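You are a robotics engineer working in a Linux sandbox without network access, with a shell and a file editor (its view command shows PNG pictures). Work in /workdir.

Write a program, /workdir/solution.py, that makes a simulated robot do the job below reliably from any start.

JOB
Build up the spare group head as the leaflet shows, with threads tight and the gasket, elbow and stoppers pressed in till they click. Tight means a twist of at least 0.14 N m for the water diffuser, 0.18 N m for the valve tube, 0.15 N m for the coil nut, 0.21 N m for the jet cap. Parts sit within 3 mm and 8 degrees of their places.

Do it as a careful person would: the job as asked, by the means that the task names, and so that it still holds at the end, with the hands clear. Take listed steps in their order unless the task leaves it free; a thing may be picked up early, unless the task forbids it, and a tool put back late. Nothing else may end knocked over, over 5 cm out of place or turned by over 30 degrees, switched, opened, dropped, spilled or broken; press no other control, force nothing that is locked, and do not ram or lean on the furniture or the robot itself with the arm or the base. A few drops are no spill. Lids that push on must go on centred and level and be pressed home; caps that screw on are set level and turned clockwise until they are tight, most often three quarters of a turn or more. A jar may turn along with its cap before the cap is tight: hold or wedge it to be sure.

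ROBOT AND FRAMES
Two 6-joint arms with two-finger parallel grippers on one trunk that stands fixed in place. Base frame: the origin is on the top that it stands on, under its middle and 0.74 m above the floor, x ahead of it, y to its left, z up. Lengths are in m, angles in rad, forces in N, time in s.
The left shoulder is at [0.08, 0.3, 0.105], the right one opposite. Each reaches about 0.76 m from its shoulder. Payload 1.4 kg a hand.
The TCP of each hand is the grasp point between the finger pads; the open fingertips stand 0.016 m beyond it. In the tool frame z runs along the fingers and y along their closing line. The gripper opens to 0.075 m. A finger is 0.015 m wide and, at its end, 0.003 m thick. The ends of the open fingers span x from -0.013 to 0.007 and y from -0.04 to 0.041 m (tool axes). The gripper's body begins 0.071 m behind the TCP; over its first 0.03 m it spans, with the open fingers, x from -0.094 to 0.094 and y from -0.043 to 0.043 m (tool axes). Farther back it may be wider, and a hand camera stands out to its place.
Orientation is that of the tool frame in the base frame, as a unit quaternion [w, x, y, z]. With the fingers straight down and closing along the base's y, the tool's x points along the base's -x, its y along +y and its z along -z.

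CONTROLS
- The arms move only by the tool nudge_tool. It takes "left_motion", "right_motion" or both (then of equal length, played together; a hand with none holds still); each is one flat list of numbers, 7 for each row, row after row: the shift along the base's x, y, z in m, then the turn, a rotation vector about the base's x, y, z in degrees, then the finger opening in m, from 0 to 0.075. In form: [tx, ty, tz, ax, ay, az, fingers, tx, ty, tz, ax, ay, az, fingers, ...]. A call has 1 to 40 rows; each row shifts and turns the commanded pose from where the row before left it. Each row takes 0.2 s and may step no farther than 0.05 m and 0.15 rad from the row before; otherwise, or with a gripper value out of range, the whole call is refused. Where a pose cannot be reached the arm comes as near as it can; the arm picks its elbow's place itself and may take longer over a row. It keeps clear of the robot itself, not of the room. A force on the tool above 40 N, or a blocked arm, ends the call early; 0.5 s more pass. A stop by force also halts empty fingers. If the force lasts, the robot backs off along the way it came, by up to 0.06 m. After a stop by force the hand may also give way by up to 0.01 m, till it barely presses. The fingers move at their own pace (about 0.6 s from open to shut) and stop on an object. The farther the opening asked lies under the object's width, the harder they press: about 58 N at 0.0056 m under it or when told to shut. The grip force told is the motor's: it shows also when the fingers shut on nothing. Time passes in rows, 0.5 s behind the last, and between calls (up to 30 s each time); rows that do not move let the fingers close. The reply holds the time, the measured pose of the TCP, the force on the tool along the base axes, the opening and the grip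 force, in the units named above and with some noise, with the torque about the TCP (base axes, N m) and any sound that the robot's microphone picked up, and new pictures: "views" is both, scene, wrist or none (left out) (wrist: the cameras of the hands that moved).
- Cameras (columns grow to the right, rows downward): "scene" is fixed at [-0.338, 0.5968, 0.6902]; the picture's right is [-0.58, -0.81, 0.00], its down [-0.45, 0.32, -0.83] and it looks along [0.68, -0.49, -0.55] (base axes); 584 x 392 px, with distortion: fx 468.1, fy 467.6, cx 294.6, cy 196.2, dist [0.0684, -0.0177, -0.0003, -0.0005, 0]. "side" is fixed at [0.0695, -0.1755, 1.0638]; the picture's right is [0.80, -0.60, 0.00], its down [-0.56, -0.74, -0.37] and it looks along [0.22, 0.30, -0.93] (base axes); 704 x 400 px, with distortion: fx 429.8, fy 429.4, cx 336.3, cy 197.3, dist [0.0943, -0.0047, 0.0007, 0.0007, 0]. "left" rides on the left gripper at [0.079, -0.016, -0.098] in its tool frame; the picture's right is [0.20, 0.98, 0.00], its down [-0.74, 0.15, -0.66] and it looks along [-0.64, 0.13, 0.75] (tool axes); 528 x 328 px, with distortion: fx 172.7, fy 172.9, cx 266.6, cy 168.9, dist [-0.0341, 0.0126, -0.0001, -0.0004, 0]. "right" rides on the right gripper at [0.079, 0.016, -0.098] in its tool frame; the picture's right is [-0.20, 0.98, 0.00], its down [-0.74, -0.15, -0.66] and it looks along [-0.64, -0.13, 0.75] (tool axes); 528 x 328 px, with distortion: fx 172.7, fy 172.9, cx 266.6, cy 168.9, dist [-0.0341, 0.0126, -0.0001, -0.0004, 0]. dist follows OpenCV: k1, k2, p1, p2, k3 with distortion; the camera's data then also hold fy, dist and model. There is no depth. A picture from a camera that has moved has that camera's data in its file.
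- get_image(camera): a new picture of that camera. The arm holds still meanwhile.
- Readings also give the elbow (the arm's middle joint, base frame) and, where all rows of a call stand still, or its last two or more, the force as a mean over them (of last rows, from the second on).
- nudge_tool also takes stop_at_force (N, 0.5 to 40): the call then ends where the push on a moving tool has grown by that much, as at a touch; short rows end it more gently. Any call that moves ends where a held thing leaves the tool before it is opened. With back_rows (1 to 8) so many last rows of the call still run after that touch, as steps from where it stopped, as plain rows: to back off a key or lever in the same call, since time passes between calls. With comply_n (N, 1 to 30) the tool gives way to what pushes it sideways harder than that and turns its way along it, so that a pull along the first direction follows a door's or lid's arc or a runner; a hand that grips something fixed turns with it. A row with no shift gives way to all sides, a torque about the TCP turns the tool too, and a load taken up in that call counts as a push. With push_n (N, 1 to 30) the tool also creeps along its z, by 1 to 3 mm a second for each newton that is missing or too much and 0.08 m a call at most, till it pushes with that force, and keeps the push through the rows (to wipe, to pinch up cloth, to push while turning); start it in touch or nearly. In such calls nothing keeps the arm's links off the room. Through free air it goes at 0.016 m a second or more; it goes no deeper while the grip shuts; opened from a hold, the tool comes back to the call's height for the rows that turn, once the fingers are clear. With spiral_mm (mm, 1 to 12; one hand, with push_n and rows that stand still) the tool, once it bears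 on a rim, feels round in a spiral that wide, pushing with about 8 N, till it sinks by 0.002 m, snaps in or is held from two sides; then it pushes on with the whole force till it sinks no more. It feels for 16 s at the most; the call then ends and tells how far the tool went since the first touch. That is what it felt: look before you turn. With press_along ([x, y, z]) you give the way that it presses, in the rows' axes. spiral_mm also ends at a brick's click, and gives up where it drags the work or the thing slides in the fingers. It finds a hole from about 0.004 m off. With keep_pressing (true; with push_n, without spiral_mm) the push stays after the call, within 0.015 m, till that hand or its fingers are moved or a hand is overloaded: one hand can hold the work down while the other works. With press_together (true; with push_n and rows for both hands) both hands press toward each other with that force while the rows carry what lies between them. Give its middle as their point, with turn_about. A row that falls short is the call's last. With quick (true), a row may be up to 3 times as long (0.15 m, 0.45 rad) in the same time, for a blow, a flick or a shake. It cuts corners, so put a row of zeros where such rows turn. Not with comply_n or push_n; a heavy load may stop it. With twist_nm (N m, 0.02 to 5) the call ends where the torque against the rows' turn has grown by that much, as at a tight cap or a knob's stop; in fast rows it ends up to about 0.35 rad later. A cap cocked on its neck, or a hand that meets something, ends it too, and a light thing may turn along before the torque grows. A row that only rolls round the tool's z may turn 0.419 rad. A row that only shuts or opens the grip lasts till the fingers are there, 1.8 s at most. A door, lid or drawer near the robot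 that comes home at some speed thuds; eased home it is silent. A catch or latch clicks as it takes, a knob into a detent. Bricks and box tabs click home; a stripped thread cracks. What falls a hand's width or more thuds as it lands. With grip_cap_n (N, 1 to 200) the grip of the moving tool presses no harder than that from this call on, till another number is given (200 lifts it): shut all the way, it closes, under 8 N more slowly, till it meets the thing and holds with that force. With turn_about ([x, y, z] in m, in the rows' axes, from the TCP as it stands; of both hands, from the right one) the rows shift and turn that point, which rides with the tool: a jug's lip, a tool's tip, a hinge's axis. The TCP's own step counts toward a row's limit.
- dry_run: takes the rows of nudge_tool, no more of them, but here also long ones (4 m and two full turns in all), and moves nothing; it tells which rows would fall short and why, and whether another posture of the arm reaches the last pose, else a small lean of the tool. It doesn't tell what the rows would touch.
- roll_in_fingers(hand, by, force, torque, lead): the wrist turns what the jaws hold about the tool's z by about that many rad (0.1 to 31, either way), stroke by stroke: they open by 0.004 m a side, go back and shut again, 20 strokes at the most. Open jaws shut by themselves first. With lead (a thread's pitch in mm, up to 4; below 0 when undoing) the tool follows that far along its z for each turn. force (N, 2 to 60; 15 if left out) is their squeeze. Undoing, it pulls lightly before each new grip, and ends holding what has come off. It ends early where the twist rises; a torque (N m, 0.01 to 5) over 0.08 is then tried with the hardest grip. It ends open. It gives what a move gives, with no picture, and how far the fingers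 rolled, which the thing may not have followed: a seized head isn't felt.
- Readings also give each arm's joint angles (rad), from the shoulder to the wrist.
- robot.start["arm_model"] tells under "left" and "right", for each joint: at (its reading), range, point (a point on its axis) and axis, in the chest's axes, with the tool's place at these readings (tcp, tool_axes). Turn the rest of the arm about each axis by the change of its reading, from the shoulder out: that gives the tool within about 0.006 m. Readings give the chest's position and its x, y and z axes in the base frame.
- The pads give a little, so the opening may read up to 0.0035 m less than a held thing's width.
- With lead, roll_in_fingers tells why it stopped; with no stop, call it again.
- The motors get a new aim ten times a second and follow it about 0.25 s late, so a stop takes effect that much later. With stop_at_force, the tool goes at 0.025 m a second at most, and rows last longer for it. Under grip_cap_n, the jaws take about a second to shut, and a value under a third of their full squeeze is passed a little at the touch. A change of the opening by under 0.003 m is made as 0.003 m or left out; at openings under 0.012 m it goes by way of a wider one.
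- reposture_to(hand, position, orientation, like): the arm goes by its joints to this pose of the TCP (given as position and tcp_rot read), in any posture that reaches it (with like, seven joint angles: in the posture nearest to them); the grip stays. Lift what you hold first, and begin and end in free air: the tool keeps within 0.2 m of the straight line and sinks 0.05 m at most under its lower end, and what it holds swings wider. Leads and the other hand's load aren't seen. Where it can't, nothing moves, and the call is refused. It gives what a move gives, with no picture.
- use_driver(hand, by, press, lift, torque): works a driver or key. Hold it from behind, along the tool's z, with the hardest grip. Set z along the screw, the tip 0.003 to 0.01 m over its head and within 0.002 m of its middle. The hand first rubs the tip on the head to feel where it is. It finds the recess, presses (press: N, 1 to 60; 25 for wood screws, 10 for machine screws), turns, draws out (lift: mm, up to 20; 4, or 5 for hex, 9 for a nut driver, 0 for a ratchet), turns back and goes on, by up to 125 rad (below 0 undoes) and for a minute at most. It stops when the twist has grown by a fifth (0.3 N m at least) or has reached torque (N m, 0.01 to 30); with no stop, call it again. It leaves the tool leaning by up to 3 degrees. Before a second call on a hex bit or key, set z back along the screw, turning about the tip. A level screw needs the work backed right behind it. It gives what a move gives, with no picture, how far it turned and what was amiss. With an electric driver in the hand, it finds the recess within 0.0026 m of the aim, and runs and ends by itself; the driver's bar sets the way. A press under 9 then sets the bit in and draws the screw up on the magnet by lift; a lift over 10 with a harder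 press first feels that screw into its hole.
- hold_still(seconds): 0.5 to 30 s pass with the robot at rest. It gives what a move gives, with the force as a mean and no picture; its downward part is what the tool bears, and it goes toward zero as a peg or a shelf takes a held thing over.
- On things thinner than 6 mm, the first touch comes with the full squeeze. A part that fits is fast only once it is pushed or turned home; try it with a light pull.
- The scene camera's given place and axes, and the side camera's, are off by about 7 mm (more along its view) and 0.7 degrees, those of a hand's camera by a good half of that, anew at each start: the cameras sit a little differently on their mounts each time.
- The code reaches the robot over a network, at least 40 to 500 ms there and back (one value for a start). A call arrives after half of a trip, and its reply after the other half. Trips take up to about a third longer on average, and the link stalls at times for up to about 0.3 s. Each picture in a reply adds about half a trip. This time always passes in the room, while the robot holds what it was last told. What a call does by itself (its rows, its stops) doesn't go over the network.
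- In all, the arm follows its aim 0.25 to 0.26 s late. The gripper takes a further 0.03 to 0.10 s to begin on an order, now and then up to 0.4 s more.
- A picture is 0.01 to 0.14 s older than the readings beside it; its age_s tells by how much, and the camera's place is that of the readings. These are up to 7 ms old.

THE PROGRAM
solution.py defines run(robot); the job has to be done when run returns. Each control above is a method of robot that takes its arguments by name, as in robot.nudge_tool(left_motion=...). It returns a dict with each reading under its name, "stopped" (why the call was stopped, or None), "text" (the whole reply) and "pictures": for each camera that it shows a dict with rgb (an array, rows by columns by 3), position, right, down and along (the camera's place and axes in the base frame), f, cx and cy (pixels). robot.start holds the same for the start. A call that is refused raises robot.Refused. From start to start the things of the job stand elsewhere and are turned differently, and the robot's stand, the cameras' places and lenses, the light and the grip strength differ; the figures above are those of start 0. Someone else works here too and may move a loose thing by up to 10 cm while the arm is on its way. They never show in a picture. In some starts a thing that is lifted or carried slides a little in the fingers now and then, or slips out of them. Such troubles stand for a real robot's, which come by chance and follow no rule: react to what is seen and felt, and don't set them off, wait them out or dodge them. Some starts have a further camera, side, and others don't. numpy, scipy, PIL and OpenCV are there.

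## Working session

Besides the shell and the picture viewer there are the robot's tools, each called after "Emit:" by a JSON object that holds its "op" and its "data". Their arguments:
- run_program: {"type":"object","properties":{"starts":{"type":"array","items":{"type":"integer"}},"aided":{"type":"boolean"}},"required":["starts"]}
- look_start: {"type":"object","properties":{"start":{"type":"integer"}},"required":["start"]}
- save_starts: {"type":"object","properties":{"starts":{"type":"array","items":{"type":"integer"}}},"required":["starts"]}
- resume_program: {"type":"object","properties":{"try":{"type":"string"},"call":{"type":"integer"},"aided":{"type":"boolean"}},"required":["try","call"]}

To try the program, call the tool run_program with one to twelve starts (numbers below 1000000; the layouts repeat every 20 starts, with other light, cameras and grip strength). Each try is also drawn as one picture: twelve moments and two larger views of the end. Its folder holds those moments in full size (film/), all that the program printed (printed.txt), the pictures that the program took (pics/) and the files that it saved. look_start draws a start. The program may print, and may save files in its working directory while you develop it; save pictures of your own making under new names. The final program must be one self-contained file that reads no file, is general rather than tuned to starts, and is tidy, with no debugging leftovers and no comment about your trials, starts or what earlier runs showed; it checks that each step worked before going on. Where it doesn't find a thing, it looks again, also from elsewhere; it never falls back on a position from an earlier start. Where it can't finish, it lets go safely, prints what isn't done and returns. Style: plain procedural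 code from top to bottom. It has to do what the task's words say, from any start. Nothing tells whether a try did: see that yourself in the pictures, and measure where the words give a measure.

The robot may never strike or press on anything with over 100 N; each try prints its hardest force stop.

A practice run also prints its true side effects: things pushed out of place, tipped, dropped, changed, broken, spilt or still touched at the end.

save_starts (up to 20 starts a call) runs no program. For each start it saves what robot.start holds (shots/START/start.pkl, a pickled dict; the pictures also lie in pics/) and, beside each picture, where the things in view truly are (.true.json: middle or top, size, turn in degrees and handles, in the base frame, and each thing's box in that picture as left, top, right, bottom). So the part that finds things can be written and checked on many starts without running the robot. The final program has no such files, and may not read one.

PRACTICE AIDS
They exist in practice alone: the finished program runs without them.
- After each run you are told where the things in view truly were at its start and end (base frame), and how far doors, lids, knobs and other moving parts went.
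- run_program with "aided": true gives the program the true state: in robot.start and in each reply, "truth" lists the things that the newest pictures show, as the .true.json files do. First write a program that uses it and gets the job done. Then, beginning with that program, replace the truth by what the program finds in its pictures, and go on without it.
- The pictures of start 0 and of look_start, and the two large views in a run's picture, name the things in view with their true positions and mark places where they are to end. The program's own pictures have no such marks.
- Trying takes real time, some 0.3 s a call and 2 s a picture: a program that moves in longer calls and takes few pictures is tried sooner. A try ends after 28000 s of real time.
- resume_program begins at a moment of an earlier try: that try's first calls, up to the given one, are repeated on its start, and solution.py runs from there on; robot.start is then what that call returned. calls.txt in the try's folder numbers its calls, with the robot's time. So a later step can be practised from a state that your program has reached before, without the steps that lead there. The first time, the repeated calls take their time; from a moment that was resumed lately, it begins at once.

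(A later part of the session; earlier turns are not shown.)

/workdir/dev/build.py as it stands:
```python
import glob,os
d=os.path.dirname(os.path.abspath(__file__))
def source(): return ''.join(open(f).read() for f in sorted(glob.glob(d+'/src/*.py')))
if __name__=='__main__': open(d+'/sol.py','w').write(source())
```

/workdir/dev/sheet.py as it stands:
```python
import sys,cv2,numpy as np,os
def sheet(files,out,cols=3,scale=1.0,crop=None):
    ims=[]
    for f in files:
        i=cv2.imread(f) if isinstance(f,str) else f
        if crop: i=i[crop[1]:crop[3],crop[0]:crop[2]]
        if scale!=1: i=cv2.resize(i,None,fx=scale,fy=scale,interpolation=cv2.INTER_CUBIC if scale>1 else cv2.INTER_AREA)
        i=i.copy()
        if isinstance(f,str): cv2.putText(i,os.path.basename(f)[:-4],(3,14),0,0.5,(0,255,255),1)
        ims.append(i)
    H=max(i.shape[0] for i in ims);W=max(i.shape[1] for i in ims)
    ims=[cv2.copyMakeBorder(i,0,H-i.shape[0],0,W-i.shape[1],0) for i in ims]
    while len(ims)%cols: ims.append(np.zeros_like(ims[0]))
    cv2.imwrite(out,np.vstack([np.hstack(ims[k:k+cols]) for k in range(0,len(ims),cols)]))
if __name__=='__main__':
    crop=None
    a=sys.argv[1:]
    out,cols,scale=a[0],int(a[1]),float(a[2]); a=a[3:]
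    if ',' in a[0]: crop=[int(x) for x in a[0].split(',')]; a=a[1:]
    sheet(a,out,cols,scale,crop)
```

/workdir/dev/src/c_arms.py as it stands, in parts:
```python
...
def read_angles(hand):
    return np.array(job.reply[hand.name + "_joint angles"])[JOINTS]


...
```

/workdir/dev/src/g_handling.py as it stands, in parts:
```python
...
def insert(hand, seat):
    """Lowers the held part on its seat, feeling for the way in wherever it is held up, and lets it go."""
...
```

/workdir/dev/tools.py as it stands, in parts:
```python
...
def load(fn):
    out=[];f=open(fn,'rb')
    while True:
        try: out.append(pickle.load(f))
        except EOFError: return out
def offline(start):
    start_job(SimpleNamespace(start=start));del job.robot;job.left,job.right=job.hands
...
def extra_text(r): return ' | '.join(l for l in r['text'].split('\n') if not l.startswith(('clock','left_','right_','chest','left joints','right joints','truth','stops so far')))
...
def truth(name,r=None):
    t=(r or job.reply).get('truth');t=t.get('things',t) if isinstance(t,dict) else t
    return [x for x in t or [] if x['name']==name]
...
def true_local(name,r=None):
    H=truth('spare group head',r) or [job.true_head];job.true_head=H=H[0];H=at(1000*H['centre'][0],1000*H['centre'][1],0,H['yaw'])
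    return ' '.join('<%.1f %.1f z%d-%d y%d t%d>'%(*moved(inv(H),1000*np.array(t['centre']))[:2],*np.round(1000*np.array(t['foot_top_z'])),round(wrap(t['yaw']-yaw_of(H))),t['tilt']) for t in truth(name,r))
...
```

View /workdir/runs/033_start22/dbg.png

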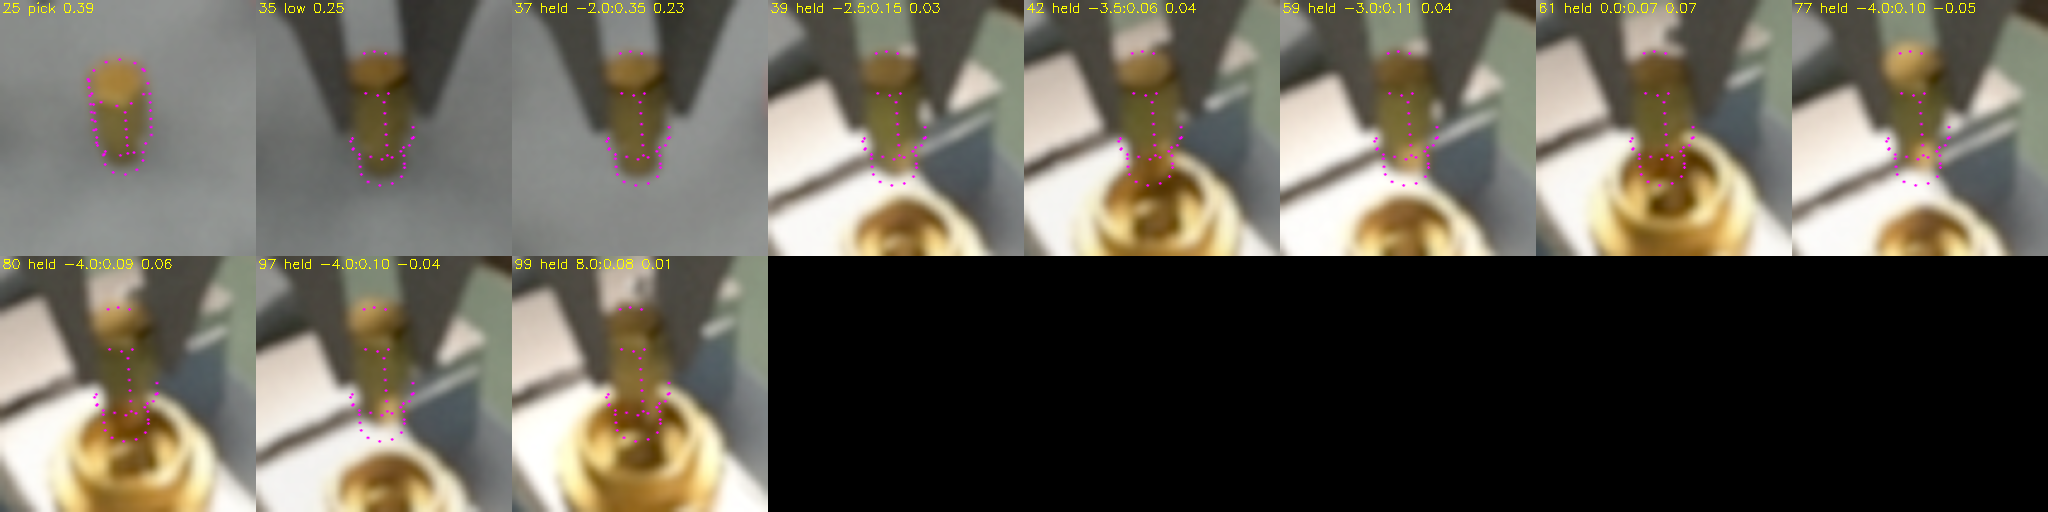

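```bash
cd /workdir; cat > dev/lg.py <<'E'
import sys; sys.path.insert(0,'/workdir/dev')
from tools import *
run=glob.glob('/workdir/runs/'+sys.argv[1]+'*')[0] if '_' not in sys.argv[1] else '/workdir/runs/%03d_start%s'%(int(sys.argv[1].split('_')[0]),sys.argv[1].split('_')[1])
h=sys.argv[2];a,b=int(sys.argv[3]),int(sys.argv[4]);names=sys.argv[5:]
offline(pickle.load(open('/workdir/shots/0/start.pkl','rb')));last=None
for n,nm,kw,r in load(run+'/log.pkl'):
    job.reply={**job.reply,**r}
    if truth('spare group head'): job.true_head=truth('spare group head')[0]
    if a<=n<=b:
        t=' '.join(true_local(x) for x in names)
        if os.environ.get('CH'):
            if t!=last: print(n,t)
            last=t;continue
        m=np.reshape(kw.get(h+'_motion',np.zeros(7)),(-1,7))
        print(n,'%.1f'%r['clock'],len(m),(1000*m[:,:3].sum(0)).round(1),'w%.0f'%(1000*m[-1,6]),'->',(1000*np.array(r[h+'_position'])).round(1),np.array(r[h+'_wrist_force']),'%.1f'%(1000*r[h+'_width']),*([np.degrees(read_angles(getattr(job,h))).round()] if os.environ.get('J') else []),t,extra_text(r)[:200])
E
CH=1 python dev/lg.py 33_20 left 200 420 "solenoid coil"; J=1 python dev/lg.py 33_24 right 200 206; J=1 python dev/lg.py 33_28 left 123 127; python - <<'E'
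import pickle,numpy as np
s=pickle.load(open('/workdir/shots/0/start.pkl','rb'));print(np.degrees(s['arm_model']['left']['range']).round())
E
python dev/lg.py 33_25 right 91 118 "copper ring"
```

```text
200 <7.8 -5.4 z61-97 y1 t1>
201 <7.8 -5.4 z60-97 y1 t1>
202 <7.8 -5.4 z61-98 y1 t1>
203 <6.9 -5.1 z61-97 y1 t0>
267 <7.8 -5.4 z61-97 y1 t0>
270 <6.9 -5.1 z61-97 y1 t0>
271 <7.8 -5.4 z61-97 y1 t0>
274 <6.9 -5.1 z61-97 y1 t0>
275 <7.5 -6.3 z61-97 y5 t0>
295 <7.8 -5.4 z61-97 y11 t0>
301 <8.8 -5.6 z61-97 y13 t0>
308 <8.8 -5.6 z61-97 y16 t0>
314 <9.1 -4.7 z61-97 y20 t0>
322 <9.1 -4.7 z61-97 y24 t0>
345 <9.1 -4.7 z61-97 y26 t0>
346 <9.1 -4.7 z61-97 y25 t0>
347 <9.1 -4.7 z61-97 y24 t0>
348 <9.1 -4.7 z61-97 y22 t0>
349 <9.1 -4.7 z61-97 y20 t0>
350 <8.1 -4.4 z61-97 y18 t0>
351 <8.1 -4.4 z61-97 y16 t0>
352 <8.1 -4.4 z61-97 y15 t0>
353 <8.1 -4.4 z61-97 y14 t0>
200 330.8 6 [0. 0. 0.] w0 -> [ 306.3 -221.5   33.9] [-0.1 -0.3  0.9] 15.4 [ 17.  -9. 134.  34.  90.   5.]  
201 331.8 2 [0. 0. 0.] w0 -> [ 306.3 -221.5   33.9] [ 0.1 -0.1  0.5] 15.4 [ 17.  -9. 134.  34.  90.   5.]  
202 333.4 4 [ 0.1 -0.1 32.6] w0 -> [ 304.3 -222.1   65.5] [ 0.5  0.  -0.3] 15.4 [ 17. -12. 129.  42.  90.   5.]  
203 334.4 2 [0. 0. 0.] w0 -> [ 304.4 -222.    65.5] [-0.7  0.5  0.1] 15.4 [ 17. -12. 129.  42.  90.   5.]  
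204 337.7 13 [ 60.8 372.9  23.8] w0 -> [363.7 137.4  92.2] [-1.3 -1.5 -0.2] 15.4 [55. 61. 20. 77. 89.  2.]  right hand out of reach, approached as far as the arm can: row 13 (row 13: the arm can't take that pose from this posture; short by 0.018 m and 0.035 rad)
205 338.5 3 [-0.2 -0.4 25. ] w0 -> [362.3 136.2  93. ] [-0.4 -1.1  0.2] 15.4 [55. 61. 19. 78. 89.  2.]  right hand out of reach, approached as far as the arm can: row 1 (row 1: the arm can't take that pose from this posture; short by 0.006 m and 0.0 rad)
123 268.9 1 [0. 0. 0.] w0 -> [230.2 465.8 175. ] [-0.7 -0.4  0.1] 18.1 [-44.  -7.  99.  77.  91.   0.]  
124 274.5 1 [0. 0. 0.] w0 -> [230.2 465.8 175. ] [-0.6  0.   0.3] 18.1 [-44.  -7.  99.  77.  91.   0.]  
125 279.8 24 [ 118.3 -672.8 -110. ] w41 -> [ 335.5 -129.6   77.8] [-0.1  0.3 -0.5] 41.3 [58. 64. 16. 84. 93.  9.]  left hand out of reach, approached as far as the arm can: row 22 (row 22: joint 4 at its end (1 is at the shoulder); short by 0.02 m and 0.052 rad)
126 281.4 3 [0. 0. 0.] w49 -> [ 335.3 -129.5   77.6] [-0.5  0.8  1.1] 49.1 [58. 64. 16. 85. 93.  9.]  
127 282.5 3 [-0.5  0.4 24.7] w49 -> [ 334.6 -128.5   77.7] [-0.2 -0.1  1.2] 49.1 [58. 64. 16. 85. 93.  9.]  left hand out of reach, approached as far as the arm can: row 1 (row 1: joint 4 at its end (1 is at the shoulder); short by 0.006 m and 0.0 rad)
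[[-148.  173.]
 [ -88.  118.]
 [   0.    0.]
 [   2.  175.]
 [ -88.   88.]
 [   2.  178.]
 [-118.  118.]]
91 176.0 5 [ 0.3  0.8 29. ] w23 -> [284.7   9.9 117.2] [-0.9 -0.9 -0.9] 22.7 <16.4 -281.3 z18-20 y-104 t0> 
92 179.3 10 [  20.6 -290.4  -49.8] w42 -> [ 306.4 -278.1   63.2] [1.1 0.9 0.3] 41.8 <16.4 -281.3 z18-20 y-104 t0> 
93 180.2 1 [-1.1 -2.4  4.2] w42 -> [ 305.  -279.1   67. ] [-1.2  0.4  0.3] 41.8 <16.4 -281.3 z18-20 y-104 t0> 
94 181.3 2 [0. 0. 0.] w42 -> [ 304.6 -279.5   67. ] [-0.2 -0.4  0.1] 41.8 <16.4 -281.3 z18-20 y-104 t0> 
95 182.6 2 [  2.3  -0.9 -19.8] w42 -> [ 307.5 -281.    50.3] [ 0.1 -0.2 -0.2] 41.8 <16.4 -281.3 z18-20 y-104 t0> 
96 183.5 1 [-0.6  0.6 -3.1] w42 -> [ 306.2 -280.3   46.5] [-0.5 -0.2  0.2] 41.8 <16.4 -281.3 z18-20 y-104 t0> 
97 184.4 1 [ 0.7 -0.1  0.7] w42 -> [ 306.6 -280.4   46.6] [ 0.2 -0.6  0.7] 41.8 <16.4 -281.3 z18-20 y-104 t0> 
98 185.4 1 [0.3 0.  0.6] w42 -> [ 307.7 -281.4   47.8] [-0.2 -0.5 -0.5] 41.8 <16.4 -281.3 z18-20 y-104 t0> 
99 186.7 3 [ -0.5   1.1 -12.6] w42 -> [ 307.9 -280.2   38.5] [-0.6 -0.4 -0.6] 41.8 <16.4 -281.3 z18-20 y-104 t0> 
100 187.6 1 [-0.7 -0.1 -3.3] w42 -> [ 306.3 -280.2   33.9] [0.2 0.9 0.6] 41.8 <16.4 -281.3 z18-20 y-104 t0> 
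101 188.6 1 [ 0.9 -0.1  1.3] w42 -> [ 308.1 -280.5   34.7] [0.  0.3 0.6] 41.8 <16.4 -281.3 z18-20 y-104 t0> 
102 189.5 1 [-0.9  0.2  0.5] w42 -> [ 307.5 -280.9   35.4] [2.6 0.9 0.2] 41.8 <16.4 -281.3 z18-20 y-104 t0> 
103 193.2 6 [0. 0. 0.] w0 -> [ 305.7 -280.6   36.6] [-0.7  0.3  0.7] 0.0 <18.9 -284.0 z18-20 y-104 t0> 
104 194.7 3 [0. 0. 0.] w38 -> [ 305.7 -280.6   36.6] [-0.1  0.6  0.5] 38.0 <18.9 -284.0 z18-20 y-104 t0> 
105 196.0 3 [-0.5 -0.1 25.1] w38 -> [ 305.  -280.6   57.8] [ 0.9 -0.3  0.2] 38.0 <18.9 -284.0 z18-20 y-104 t0> 
106 197.8 1 [1.5 0.1 9.5] w42 -> [ 307.1 -280.3   67.9] [-0.6 -0.3 -0.1] 41.9 <18.9 -284.0 z18-20 y-104 t0> 
107 199.0 2 [0. 0. 0.] w42 -> [ 307.1 -280.3   67.9] [-1.1  1.   0. ] 41.9 <18.9 -284.0 z18-20 y-104 t0> 
108 200.5 3 [  2.5  -1.7 -20.5] w42 -> [ 310.9 -281.2   48.6] [ 0.6 -0.6  0.3] 41.9 <18.9 -284.0 z18-20 y-104 t0> 
109 201.4 1 [-1.3 -0.8 -1.2] w42 -> [ 309.5 -282.6   47.9] [0.6 0.9 0.1] 41.9 <18.9 -284.0 z18-20 y-104 t0> 
110 202.3 1 [ 0.1  0.6 -0.5] w42 -> [ 309.  -282.4   47.1] [-0.2 -0.6  0. ] 41.9 <18.9 -284.0 z18-20 y-104 t0> 
111 203.2 1 [0.6 0.4 0.3] w42 -> [ 309.  -282.1   47. ] [-0.8 -0.8 -1. ] 41.9 <18.9 -284.0 z18-20 y-104 t0> 
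112 204.6 3 [  0.8   0.1 -11.6] w42 -> [ 311.  -281.7   37.3] [-0.7  0.3  0.4] 41.9 <18.9 -284.0 z18-20 y-104 t0> 
113 205.5 1 [-1.2 -0.3 -1.9] w42 -> [ 309.3 -281.9   34. ] [ 0.4 -1.   0.3] 41.9 <18.9 -284.0 z18-20 y-104 t0> 
114 206.4 1 [ 0.5 -0.1  1.4] w42 -> [ 308.8 -282.1   34.2] [ 0.1 -1.   0. ] 41.9 <18.9 -284.0 z18-20 y-104 t0> 
115 207.3 1 [1.  0.1 1.2] w42 -> [ 309.1 -282.3   35. ] [-0.9 -0.8 -0.8] 41.9 <18.9 -284.0 z18-20 y-104 t0> 
116 208.2 1 [0.7 0.3 0.4] w42 -> [ 310.4 -281.6   35.8] [-0.1 -0.5 -1.6] 41.9 <18.9 -284.0 z18-20 y-104 t0> 
117 212.0 6 [0. 0. 0.] w0 -> [ 310.6 -282.    36.9] [-0.8 -0.5  0.3] 0.0 <20.3 -286.4 z18-20 y-105 t0> 
118 213.5 3 [0. 0. 0.] w38 -> [ 310.6 -282.    36.9] [-0.6  0.4  0.3] 38.0 <20.3 -286.4 z18-20 y-105 t0> 
```

```bash
cd /workdir; python dev/lg.py 33_20 left 272 296 "solenoid coil" | cut -c1-130; sed -n '/STEP jet strainer/,/DONE/p' runs/033_start28/notes.txt | cut -c1-150 | grep -v "^   obs"; CH=1 python dev/lg.py 33_26 right 0 400 "flow jet" "coil nut" | head -20; CH=1 python dev/lg.py 33_23 right 0 400 "valve plunger"; grep found runs/033_start23/notes.txt
```

```text
272 467.2 2 [-0.1  0.1 -3.9] w0 -> [267.6  56.4 126.2] [-3.1 -0.3 11.4] 22.4 <7.8 -5.4 z61-97 y1 t0> 
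273 468.3 2 [0.  0.  5.4] w0 -> [267.7  56.5 126.5] [-3.8  0.3  7.7] 22.4 <7.8 -5.4 z61-97 y1 t0> 
274 469.9 3 [0. 0. 0.] w30 -> [268.8  56.2 114.6] [ 1.  -0.8  5.5] 30.4 <6.9 -5.1 z61-97 y1 t0> 
275 474.4 18 [ 1.7 -1.5 33.6] w36 -> [270.2  58.5 142.3] [ 0.7 -0.2 -0.3] 36.5 <7.5 -6.3 z61-97 y5 t0> 
276 475.6 1 [ 0.5 -4.2 -7.2] w36 -> [270.6  54.9 137.3] [-0.3  0.8  0.5] 36.5 <7.5 -6.3 z61-97 y5 t0> 
277 476.6 1 [ 0.1 -0.6 -2.2] w36 -> [270.2  53.8 134.7] [ 0.3  0.3 -0.3] 36.5 <7.5 -6.3 z61-97 y5 t0> 
278 477.6 1 [  0.3   3.1 -16.1] w36 -> [269.4  56.8 116.5] [ 2.8 -1.8  1.7] 36.5 <7.5 -6.3 z61-97 y5 t0> 
279 478.6 1 [ 1.9 -3.7  6.2] w36 -> [272.3  54.4 123.1] [-1.1  1.7 -1.3] 36.5 <7.5 -6.3 z61-97 y5 t0> 
280 479.5 1 [-1.  -1.3 -0.4] w36 -> [270.9  52.7 122.8] [ 0.7 -0.5  0.3] 36.5 <7.5 -6.3 z61-97 y5 t0> 
281 481.5 5 [0. 0. 0.] w0 -> [271.4  52.9 122.5] [ 0.4  1.3 -0.2] 23.6 <7.5 -6.3 z61-97 y5 t0> 
282 484.6 12 [-0.   0.5 -1.5] w0 -> [270.4  55.7 121.7] [0.7 0.3 1.2] 23.6 <7.5 -6.3 z61-97 y5 t0> 
283 486.0 2 [0. 0. 0.] w36 -> [270.6  54.2 121.6] [ 0.7 -0.5  0.5] 36.5 <7.5 -6.3 z61-97 y5 t0> 
284 492.6 29 [-0.8  4.5 -5.1] w36 -> [272.4  59.4 115.4] [ 0.9 -0.3  0.3] 36.5 <7.5 -6.3 z61-97 y5 t0> 
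285 493.5 1 [-1.1 -6.3  6.5] w36 -> [270.8  53.2 121.2] [-0.1  0.5 -0.3] 36.5 <7.5 -6.3 z61-97 y5 t0> 
286 495.4 5 [0. 0. 0.] w0 -> [271.4  53.  121.4] [0.1 0.  0.7] 23.6 <7.5 -6.3 z61-97 y5 t0> 
287 498.7 12 [-0.1  0.2 -1.5] w0 -> [269.3  55.2 121.1] [ 0.9 -1.9  1.7] 23.2 <7.5 -6.3 z61-97 y5 t0> 
288 500.1 2 [0. 0. 0.] w36 -> [269.5  54.7 120.9] [ 1.1  0.5 -0.5] 36.5 <7.5 -6.3 z61-97 y5 t0> 
289 506.6 29 [ 1.3  6.1 -5.8] w36 -> [271.6  58.6 113.7] [ 0.  -0.2  0.1] 36.5 <7.5 -6.3 z61-97 y5 t0> 
290 507.6 1 [-0.3 -5.5  7.5] w36 -> [270.2  52.4 122.8] [-0.6  1.8 -1.1] 36.5 <7.5 -6.3 z61-97 y5 t0> 
291 508.6 1 [ 1.1  0.7 -1.6] w36 -> [270.8  52.7 120.5] [ 0.2  0.5 -0.3] 36.5 <7.5 -6.3 z61-97 y5 t0> 
292 510.5 5 [0. 0. 0.] w0 -> [271.9  52.7 120.5] [-0.9 -0.5  0.8] 23.2 <7.5 -6.3 z61-97 y5 t0> 
293 513.8 12 [-0.7  1.  -1.5] w0 -> [270.7  56.1 119.4] [ 0.1  2.6 -0.1] 23.2 <7.5 -6.3 z61-97 y5 t0> 
294 515.1 2 [0. 0. 0.] w36 -> [270.5  55.7 119.4] [ 1.2  0.1 -0.2] 36.1 <7.5 -6.3 z61-97 y5 t0> 
295 521.7 29 [-0.1  3.8 -5.1] w36 -> [271.3  55.3 113.8] [ 1.4 -0.6  0.4] 36.1 <7.8 -5.4 z61-97 y11 t0> 
296 522.6 1 [ 0.  -2.2  6.6] w36 -> [270.5  55.4 119.1] [ 0.4  1.1 -0.1] 36.1 <7.8 -5.4 z61-97 y11 t0> 
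STEP jet strainer 54 clock 144.8 10:10:21
 plan 54 right cost 5.0 lean 20 direct
  pick m0.42 n62 err [0.9 0.  0.5] yaw 167 tilt 0.1/0
  gripped 65 14.6 23.0
  low m0.34 n39 err [ 1.2 -1.1  0.6] yaw 166 tilt 0.1/0
  held -1.5:0.46 m0.33 n39 err [ 2.3 -1.   0.9] yaw 166 tilt 0.2/0
  held 0.0:0.33 m0.33 n39 err [-0.4 -0.4  1.4] yaw 168 tilt 0.1/1
  held 0.0:0.31 m0.31 n38 err [0.9 0.1 2.1] yaw 169 tilt 0.1/2
  over 78 <61.8 -0.2 z64-87 y-78 t1>
  low 79 [ 0.7  0.3 19.9] lag 3.0 [ 0.7 -0.4  0.2] <61.3 1.1 z64-86 y-78 t1>
  low 80 [ 0.8  0.7 17.7] lag 4.8 [-0.1  0.1  2.5] <61.3 1.1 z62-84 y-78 t1>
  low 81 [ 0.6  0.4 17.7] lag 8.7 [0.6 2.4 3.6] <61.3 1.1 z62-84 y-78 t1>
  #82 nudge_tool: the right tool went since the first touch: [0.0075, 0.0066, -0.0041] | stopped in row 2 (right hand): it sank and bears again, or is
  felt 82 [ 8.6  7.4 10.7] [-0.5  0.  -0.6] <60.0 8.2 z56-85 y-83 t27>
  low 83 [-2.2 -1.2  9.6] lag -0.1 [-3.  -2.9 -0.6] <61.0 5.6 z52-82 y-83 t32>
  low 84 [-0.4 -0.5 11. ] lag 5.3 [1.2 1.8 3.9] <60.5 6.9 z53-83 y-83 t32>
  low 85 [-1.3 -1.6  9.6] lag 7.9 [-0.1 -0.6  5.4] <61.0 5.6 z52-82 y-83 t32>
  #86 nudge_tool: the right tool went since the first touch: [-0.0001, 0.0004, -0.0022]
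  felt 86 [-2.5 -0.9  3.3] [0.4 1.2 9.8] <60.1 6.0 z51-81 y-84 t36>
  low 87 [2.3 1.9 5.8] lag 3.4 [-1.  -0.3 10.5] <59.6 7.3 z51-81 y-87 t43>
  low 88 [1.3 2.4 5.4] lag 7.0 [ 1.3 -0.3  9.1] <59.6 7.3 z51-81 y-87 t44>
  open 90 <30.7 39.1 z8-28 y19 t90>
  insp 7 m0.11 n0 err [-20.8 -46.7  48.7] yaw 74 tilt 0.6/88
  inspect [ 0.02 -0.   -0.05 -0.04 -0.01  0.03  0.03  0.05  0.11  0.08  0.02  0.02  0.03  0.03] <29.8 39.5 z7-28 y16 t88>
DONE jet strainer <29.8 39.5 z7-28 y16 t88>
0 <-154.4 -410.0 z0-22 y-106 t0> <-49.5 -231.1 z6-16 y-105 t0>
226 <-154.5 -433.8 z-2-14 y175 t90> <-49.5 -231.1 z6-16 y-105 t0>
263 <-154.5 -433.8 z-2-14 y175 t90> <-48.8 -232.3 z6-16 y-107 t0>
265 <-154.5 -433.8 z-2-14 y175 t90> <-51.7 -231.5 z35-45 y-107 t0>
267 <-154.5 -433.8 z-2-14 y175 t90> <8.0 -1.1 z138-147 y-61 t1>
268 <-154.5 -433.8 z-2-14 y175 t90> <5.8 -1.6 z136-146 y-61 t1>
270 <-154.5 -433.8 z-2-14 y175 t90> <6.1 -0.6 z120-131 y-61 t1>
271 <-154.5 -433.8 z-2-14 y175 t90> <6.8 -1.8 z122-132 y-61 t1>
273 <-154.5 -433.8 z-2-14 y175 t90> <5.1 -0.3 z122-132 y-61 t1>
274 <-154.5 -433.8 z-2-14 y175 t90> <6.3 0.4 z123-132 y-61 t0>
275 <-154.5 -433.8 z-2-14 y175 t90> <5.1 -0.3 z123-132 y-61 t0>
276 <-154.5 -433.8 z-2-14 y175 t90> <5.1 -0.3 z125-134 y-61 t0>
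277 <-154.5 -433.8 z-2-14 y175 t90> <6.1 -0.6 z122-132 y-61 t0>
278 <-154.5 -433.8 z-2-14 y175 t90> <7.0 -0.8 z118-128 y-61 t0>
279 <-154.5 -433.8 z-2-14 y175 t90> <7.0 -0.8 z113-123 y-61 t0>
280 <-154.5 -433.8 z-2-14 y175 t90> <7.0 -0.8 z109-119 y-61 t1>
281 <-154.5 -433.8 z-2-14 y175 t90> <7.3 0.1 z107-117 y-61 t0>
283 <-154.5 -433.8 z-2-14 y175 t90> <7.3 0.1 z107-117 y-62 t0>
285 <-154.5 -433.8 z-2-14 y175 t90> <11.0 2.2 z125-135 y-62 t1>
286 <-154.5 -433.8 z-2-14 y175 t90> <5.5 -2.5 z147-159 y-63 t4>
0 <58.6 -438.0 z0-28 y-59 t0>
  found blue gasket [335. 386.   9.] tilt 0 merit 1.04
  found shower cup [244. 390.  15.] tilt 0 merit 0.84
  found solenoid coil [351. 277.  24.] tilt 0 merit 0.79
  found valve seal [234. 312.  20.] tilt 0 merit 1.05
  found red stopper [ 240. -338.   17.] tilt 0 merit 0.96
  found coil washer [ 237. -170.   19.] tilt 0 merit 0.96
  found coil nut [ 292. -170.   11.] tilt 0 merit 0.85
  found copper ring [ 348. -233.   19.] tilt 0 merit 0.82
  found water diffuser [237. 255.  12.] tilt 0 merit 0.81
  found red stopper [ 252. -416.   10.] tilt 0 merit 0.80
  found valve tube [292. 252.  41.] tilt 0 merit 0.53
  found jet strainer [ 305. -299.   17.] tilt 0 merit 0.81
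  found drain elbow [ 343. -169.   16.] tilt 0 merit 0.72
  found jet cap [ 261. -268.   19.] tilt 0 merit 0.48
  found flow jet [ 334. -394.   11.] tilt 0 merit 0.66
  found valve plunger [304. 457.  14.] tilt 0 merit 0.60
  found valve plunger [375. 398.  11.] tilt 90 merit 0.39
```

```bash
cd /workdir; python - <<'E'
import cv2,numpy as np
a=cv2.imread('runs/033_start25/dbg.png');b=cv2.imread('runs/033_start23/dbg.png');c=cv2.imread('runs/033_start28/dbg.png')
print(a.shape,b.shape,c.shape)
h=a.shape[1]//8
def cell(im,i): return im[(i//8)*h:(i//8+1)*h,(i%8)*h:(i%8+1)*h]
rows=[[cell(a,i) for i in (12,13,14,15,16,17)],[cell(b,6)]+[cell(c,i) for i in (6,7,9,10,11)]]
cv2.imwrite('/tmp/x.png',np.vstack([np.hstack(r) for r in rows]))
E
```

```text
(1032, 2064, 3) (259, 2072, 3) (774, 2064, 3)
```

View /tmp/x.png

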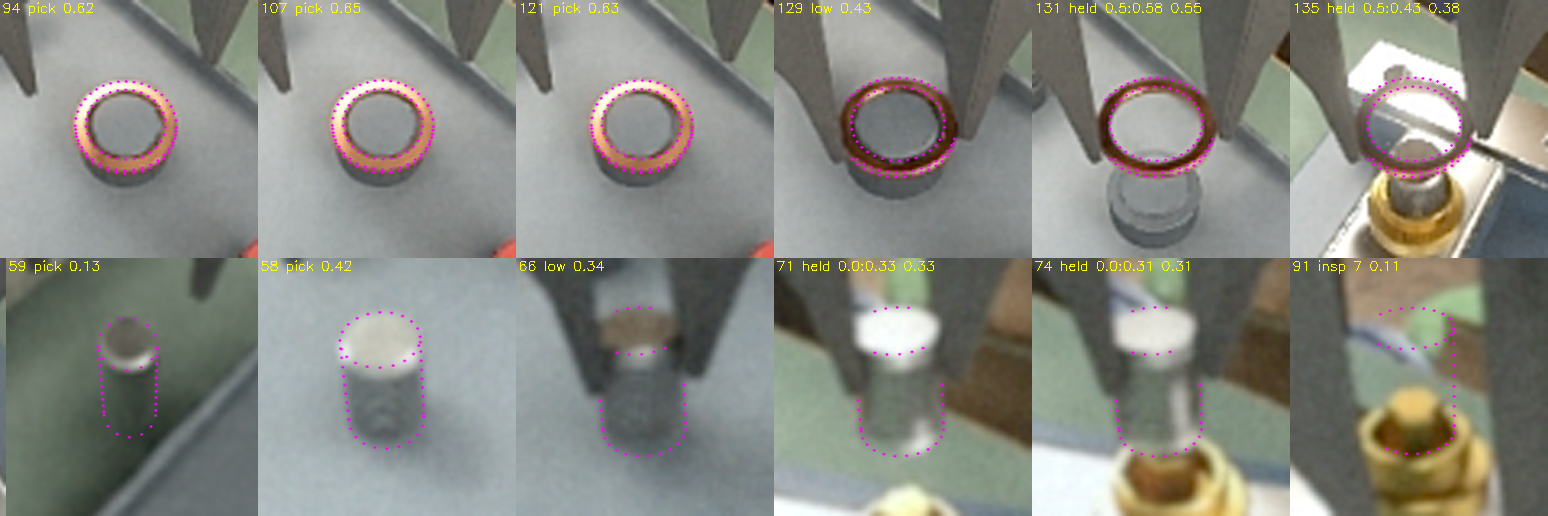

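```bash
cd /workdir; grep -h -E "^  inspect|^DONE" runs/033_*/notes.txt | paste - - | sed -E 's/<[^>]*>//; s/  inspect//' | cut -c1-170 | sort -t'E' -k2; for k in 20 23 26; do sed -n '/STEP valve seal/,/DONE/p' runs/033_start$k/notes.txt | grep -E "over|low [0-9]|felt|open|went" | cut -c1-130; done
```

```text
 [0.45 0.5  0.47 0.51 0.43 0.29 0.21 0.27 0.3  0.37 0.38 0.34 0.33 0.31] 	DONE blue gasket <-71.7 -0.0 z41-50 y-30 t0>
 [0.46 0.53 0.52 0.48 0.52 0.43 0.29 0.24 0.31 0.39 0.37 0.33 0.31 0.28] 	DONE blue gasket <-71.8 -0.2 z41-50 y-12 t0>
 [0.44 0.49 0.52 0.47 0.42 0.34 0.24 0.29 0.3  0.35 0.36 0.34 0.32 0.28] 	DONE blue gasket <-72.0 0.3 z41-50 y-150 t0>
 [0.42 0.39 0.42 0.42 0.41 0.4  0.36 0.29 0.24 0.22 0.19 0.2  0.22 0.21] 	DONE coil nut <8.2 -0.3 z98-108 y74 t0>
 [ 0.51  0.55  0.49  0.51  0.55  0.46  0.32  0.21  0.11  0.06  0.06  0.02  0.01 -0.  ] 	DONE coil washer <7.0 -0.8 z97-99 y-16 t0>
 [0.47 0.54 0.57 0.56 0.57 0.57 0.48 0.39 0.31 0.22 0.16 0.08 0.04 0.03] 	DONE coil washer <8.2 -0.3 z97-99 y131 t0>
 [0.36 0.37 0.32 0.35 0.33 0.3  0.24 0.19 0.15 0.12 0.12 0.12 0.11 0.11] 	DONE copper ring <63.8 -0.4 z48-50 y-110 t0>
 [0.22 0.27 0.21 0.17 0.12 0.12 0.13 0.09 0.09 0.1  0.11 0.07 0.05 0.02] 	DONE copper ring <64.1 -0.0 z48-50 y0 t0>
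 [ 0.09  0.07  0.04  0.01 -0.02 -0.04 -0.04 -0.03 -0.02 -0.02 -0.02 -0.01  0.01  0.02] 	DONE flow jet <62.8 -0.2 z40-62 y-109 t0>
 [ 0.13  0.07 -0.02 -0.01 -0.01  0.01 -0.01 -0.03 -0.02 -0.   -0.02 -0.02 -0.   -0.02] 	DONE flow jet <64.1 -0.0 z40-62 y118 t0>
 [ 0.13  0.14  0.14  0.15  0.11  0.08  0.04  0.03  0.02  0.01  0.01 -0.   -0.02 -0.03] 	DONE jet cap <63.8 -0.4 z50-76 y154 t0>
 [ 0.02 -0.   -0.05 -0.04 -0.01  0.03  0.03  0.05  0.11  0.08  0.02  0.02  0.03  0.03] 	DONE jet strainer <29.8 39.5 z7-28 y16 t88>
 [0.25 0.25 0.24 0.23 0.2  0.16 0.13 0.13 0.14 0.12 0.1  0.09 0.08 0.06] 	DONE jet strainer <62.8 -0.2 z48-70 y27 t0>
 [0.37 0.4  0.4  0.37 0.34 0.32 0.28 0.24 0.2  0.18 0.17 0.19] 	DONE red stopper <108.7 -31.0 z37-57 y38 t0>
 [0.42 0.42 0.41 0.38 0.36 0.31 0.24 0.2  0.15 0.13 0.18 0.23] 	DONE red stopper <109.3 32.1 z37-57 y-161 t0>
 [0.52 0.52 0.5  0.46 0.43 0.39 0.35 0.28 0.24 0.22 0.25 0.29] 	DONE red stopper <109.3 32.1 z37-57 y-161 t0>
 [0.46 0.4  0.37 0.35 0.33 0.31 0.29 0.25 0.21 0.17 0.16] 	DONE red stopper <243.8 101.3 z6-26 y1 t0>
 [0.33 0.35 0.4  0.37 0.41 0.35 0.32 0.32 0.33 0.33 0.32 0.3  0.27 0.22] 	DONE shower cup <-70.9 -0.5 z40-60 y159 t0>
 [0.35 0.36 0.34 0.32 0.37 0.34 0.35 0.32 0.3  0.28 0.26 0.24 0.23 0.21] 	DONE shower cup <-72.0 0.3 z40-60 y-140 t0>
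 [0.37 0.39 0.4  0.37 0.38 0.33 0.3  0.28 0.28 0.27 0.25 0.22 0.2  0.19] 	DONE shower cup <-72.6 -0.4 z40-60 y-40 t0>
 [0.43 0.46 0.45 0.41 0.32 0.25 0.21 0.19 0.17 0.15 0.12 0.11 0.1  0.11] 	DONE solenoid coil <6.9 -5.1 z61-97 y1 t0>
 [0.38 0.39 0.43 0.4  0.35 0.34 0.28 0.22 0.17 0.17 0.16 0.16 0.17 0.17] 	DONE solenoid coil <7.0 -5.0 z61-97 y-1 t0>
 [0.18 0.17 0.12 0.11 0.09 0.1  0.09 0.07 0.05 0.03 0.05 0.04] 	DONE valve plunger <7.3 0.1 z48-76 y13 t0>
 [0.22 0.2  0.18 0.19 0.14 0.11 0.09 0.09 0.09 0.08 0.1  0.08 0.07] 	DONE valve plunger <8.2 -0.3 z48-76 y113 t0>
 [0.46 0.51 0.55 0.54 0.52 0.53 0.47 0.4  0.32 0.26 0.27] 	DONE valve seal <7.0 -0.8 z48-51 y-179 t0>
 [0.36 0.42 0.48 0.44 0.43 0.38 0.35 0.28 0.24 0.24 0.24] 	DONE valve seal <7.3 0.1 z49-52 y49 t1>
 [0.46 0.5  0.58 0.54 0.55 0.54 0.45 0.36 0.26 0.22 0.22 0.19] 	DONE valve seal <7.6 1.0 z48-52 y1 t2>
 [0.2  0.22 0.22 0.23 0.2  0.19 0.19 0.17 0.14 0.12 0.1  0.08 0.06 0.06] 	DONE valve tube <7.3 0.1 z51-120 y-98 t0>
 [0.24 0.24 0.22 0.19 0.19 0.17 0.13 0.11 0.09 0.07 0.06 0.05 0.05 0.05] 	DONE valve tube <8.2 -0.3 z51-120 y16 t0>
 [0.47 0.51 0.46 0.39 0.39 0.33 0.25 0.17 0.18 0.2  0.23 0.24 0.24 0.24] 	DONE water diffuser <-71.7 -0.0 z44-56 y-7 t0>
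 [0.44 0.46 0.43 0.39 0.36 0.27 0.2  0.15 0.15 0.17 0.17 0.15 0.16 0.19] 	DONE water diffuser <-71.8 -0.2 z44-56 y-162 t0>
 [0.22 0.21 0.21 0.22 0.21 0.23 0.19 0.12 0.06 0.04 0.05 0.07 0.08] 	DONE water diffuser <-72.0 0.3 z44-56 y-118 t0>
  over 44 <7.6 1.0 z55-59 y1 t1>
  low 45 [ 0.   0.1 11.7] lag 3.7 [0.  0.1 0. ] <7.6 1.0 z56-59 y1 t1>
  low 46 [ 0.1  0.3 11.2] lag 7.2 [ 0.3  0.2 -0.4] <7.6 1.0 z56-59 y1 t1>
  #47 nudge_tool: the left tool went since the first touch: [-0.0004, 0.0005, -0.0061] | stopped in row 2 (left hand): it sank and
  felt 47 [-1.  -0.4  0.9] [ 1.2  0.  -0.4] <7.6 1.0 z48-52 y1 t2>
  open 49 <7.6 1.0 z48-52 y1 t2>
  over 46 <8.9 1.7 z59-63 y50 t1>
  low 47 [ 0.5  0.9 13.3] lag 2.6 [-0.1  0.5  1.6] <8.2 0.4 z58-62 y50 t1>
  low 48 [-0.3  0.4 10.1] lag 3.4 [-0.9  1.4  0.6] <8.5 -0.5 z55-59 y50 t2>
  low 49 [-0.3  0.1  9.9] lag 7.2 [0.5 0.  4. ] <8.5 -0.5 z55-59 y50 t2>
  #50 nudge_tool: the left tool went since the first touch: [0.0003, -0.0002, -0.0032]
  felt 50 [1.3 0.7 2.7] [-0.3  1.2  7.8] <8.2 0.4 z51-55 y50 t1>
  low 51 [-0.4 -0.3  5.6] lag 3.9 [-0.3  0.6 11. ] <8.2 0.4 z51-55 y50 t1>
  low 52 [-0.1 -0.1  5.3] lag 7.6 [-1.2  0.5 12. ] <8.2 0.4 z51-55 y50 t1>
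  #53 nudge_tool: the left tool went since the first touch: [0.0004, -0.0001, -0.0027]
  felt 53 [-0.7 -0.7 -0.1] [-1.1  1.7  8.4] <7.3 0.1 z49-52 y49 t1>
  open 55 <7.3 0.1 z49-52 y49 t1>
  over 48 <7.0 -0.8 z57-61 y-179 t1>
  low 49 [ 0.1  0.7 11.2] lag 1.7 [ 0.6 -0.8  1.8] <7.0 -0.8 z55-59 y-179 t1>
  low 50 [-0.2  0.5 11. ] lag 5.5 [ 0.6 -0.4  3.8] <7.0 -0.8 z55-59 y-179 t1>
  low 51 [0.1 0.4 9.5] lag 8.0 [-0.8  0.7  4.2] <7.0 -0.8 z54-57 y-179 t0>
  #52 nudge_tool: the left tool went since the first touch: [0.0002, 0.0001, -0.0062] | stopped in row 2 (left hand): it sank and 
  felt 52 [-1.2  0.3  0.8] [0.3 0.3 0.6] <7.0 -0.8 z48-51 y-179 t0>
  open 54 <7.0 -0.8 z48-51 y-179 t0>
```

```bash
cd /workdir; cat runs/033_start26/printed.txt | head; grep found runs/033_start26/notes.txt | grep -E "jet|washer|nut"; python dev/lg.py 33_26 right 213 228 "coil washer" | cut -c1-140; sed -n '/STEP solenoid coil/,/DONE/p' runs/033_start26/notes.txt | grep -E "over|low [0-9]|felt|open|went" | cut -c1-130
```

```text
  found coil nut [ 245. -216.   11.] tilt 0 merit 0.94
  found coil washer [ 190. -217.   20.] tilt 0 merit 0.88
  found jet strainer [ 226. -447.   11.] tilt 0 merit 0.79
  found jet cap [ 253. -295.   19.] tilt 0 merit 0.53
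  found flow jet [132.  53.  14.] tilt 90 merit 0.43
213 397.2 1 [0. 0. 0.] w0 -> [ 230.2 -469.8  171.4] [ 0.4 -0.5  0.1] 75.0 <-102.6 -216.8 z18-20 y-105 t0> 
214 402.3 1 [0. 0. 0.] w0 -> [ 230.2 -469.8  171.4] [-0.7  0.2 -0.1] 75.0 <-102.6 -216.8 z18-20 y-105 t0> 
215 405.2 11 [ -35.2  251.7 -104.6] w36 -> [ 195.5 -217.7   67.7] [0.1 1.3 0.4] 36.0 <-102.6 -216.8 z18-20 y-105 t0> 
216 406.3 2 [0. 0. 0.] w36 -> [ 195.4 -217.7   67.8] [ 1.1  0.8 -0.5] 36.0 <-102.6 -216.8 z18-20 y-105 t0> 
217 407.6 2 [ -0.2   0.8 -19.7] w36 -> [ 195.  -217.8   48.9] [ 0.7 -0.2  0.1] 36.0 <-102.6 -216.8 z18-20 y-105 t0> 
218 408.5 1 [ 0.2  0.9 -0.8] w36 -> [ 194.4 -217.5   46.6] [0.4 0.2 0.6] 36.0 <-102.6 -216.8 z18-20 y-105 t0> 
219 409.4 1 [0.8 0.6 1.5] w36 -> [ 194.7 -216.1   46.8] [-1.2 -0.9 -1.5] 36.0 <-102.6 -216.8 z18-20 y-105 t0> 
220 410.3 1 [ 0.5 -0.8  1.3] w36 -> [ 195.1 -216.9   48.1] [-0.4 -1.2 -0.8] 36.0 <-102.6 -216.8 z18-20 y-105 t0> 
221 411.6 3 [  0.3   0.2 -12. ] w36 -> [ 197.  -216.1   39.5] [-0.6  0.1 -0.2] 36.0 <-102.6 -216.8 z18-20 y-105 t0> 
222 412.4 1 [-1.6 -0.6 -3.4] w36 -> [ 195.  -217.2   35.5] [ 0.6 -0.2  0.4] 36.0 <-102.6 -216.8 z18-20 y-105 t0> 
223 413.3 1 [0.4 0.5 0.6] w36 -> [ 195.1 -217.    35.3] [0.  0.2 0.7] 36.0 <-102.6 -216.8 z18-20 y-105 t0> 
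224 414.2 1 [0.3 0.3 0.8] w36 -> [ 194.6 -216.7   35.5] [ 0.7 -1.3 -0.5] 36.0 <-102.6 -216.8 z18-20 y-105 t0> 
225 415.1 1 [ 0.8 -0.   0.6] w36 -> [ 194.5 -216.8   35.4] [ 0.7  0.  -0.7] 36.0 <-102.6 -216.8 z18-20 y-105 t0> 
226 417.6 6 [0. 0. 0.] w0 -> [ 195.3 -217.1   35.8] [-0.7 -0.1 -0.2] 21.1 <-101.9 -218.1 z19-21 y-83 t0> 
227 418.7 2 [0. 0. 0.] w0 -> [ 195.3 -217.1   35.8] [-0.5 -0.3  0.4] 21.1 <-101.9 -218.1 z19-21 y-83 t0> 
228 420.4 4 [-2.  -1.1 32.1] w0 -> [ 194.3 -218.    66.4] [1.4 0.  0.1] 21.1 <-103.8 -217.5 z49-51 y-82 t0> 
  over 179 <5.0 -4.5 z121-158 y-1 t1>
  low 180 [ 0.9  0.7 61. ] lag 2.2 [ 0.4  0.5 -1.7] <6.0 -4.7 z117-154 y-1 t1>
  low 181 [ 0.4 -0.1 53.1] lag 0.4 [ 0.2  0.1 -0.6] <7.0 -5.0 z110-146 y0 t1>
  low 182 [-0.2 -0.5 46.9] lag 0.1 [ 0.2  0.3 -0.9] <7.0 -5.0 z103-140 y-1 t1>
  low 183 [-0.2  0.1 40.3] lag -0.5 [ 0.6 -0.7 -1.5] <4.8 -5.4 z96-134 y-1 t1>
  low 184 [-1.1 -0.4 39.1] lag 4.3 [ 0.5 -0.2  2.7] <5.7 -5.7 z95-133 y-1 t1>
  low 185 [-0.6  0.3 38.5] lag 9.9 [ 0.2 -0.6  5.4] <4.8 -5.4 z95-133 y-1 t2>
  #186 nudge_tool: the left tool went since the first touch: [0.0005, -0.0001, 0.0002]
  felt 186 [-0.7 -0.2 35. ] [-0.7  0.6  6.8] <5.7 -5.7 z95-134 y-1 t3>
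  over 198 <5.0 -4.5 z121-158 y-1 t1>
  low 199 [-0.4 -0.6 59.9] lag 1.0 [ 1.5 -1.9 -0.2] <4.8 -5.4 z116-153 y-1 t1>
  low 200 [ 0.7 -0.  53.5] lag 0.5 [-0.2 -0.2 -0.4] <5.7 -5.7 z109-146 y-1 t1>
  low 201 [-0.2  0.4 47.7] lag 0.7 [ 0.8 -1.6 -0.3] <6.0 -4.7 z103-140 y-1 t1>
  low 202 [-0.7 -0.6 41.6] lag 0.7 [-0.7 -0.1 -0.8] <5.7 -5.7 z98-135 y-1 t1>
  low 203 [ 0.5  0.1 38.3] lag 3.4 [-0.4  0.5 -2.5] <6.7 -5.9 z95-132 y-1 t1>
  low 204 [-0.1 -0.4 31.2] lag 2.2 [ 0.9 -1.4 -1.1] <6.7 -5.9 z87-124 y-1 t1>
  low 205 [-0.1  0.7 24.1] lag 1.1 [0.4 0.3 0.2] <7.0 -5.0 z80-117 y-1 t1>
  low 206 [ 0.   0.1 18. ] lag 1.0 [ 1.3 -1.6 -1.5] <6.7 -5.9 z74-111 y-1 t1>
  low 207 [-0.   0.1 12.7] lag 1.8 [-0.5 -0.5 -1.7] <7.0 -5.0 z69-106 y-1 t1>
  low 208 [0.4 0.6 6.5] lag 1.6 [ 1.4 -2.4  0.1] <6.7 -5.9 z62-99 y-1 t1>
  low 209 [-0.3 -0.2  4.5] lag 5.6 [-0.7 -0.1  1.3] <6.7 -5.9 z61-98 y-1 t1>
  low 210 [-0.5 -0.5  4.3] lag 9.9 [ 0.5 -1.   4.1] <7.7 -6.2 z61-98 y-1 t1>
  open 212 <7.0 -5.0 z61-97 y-1 t0>
```

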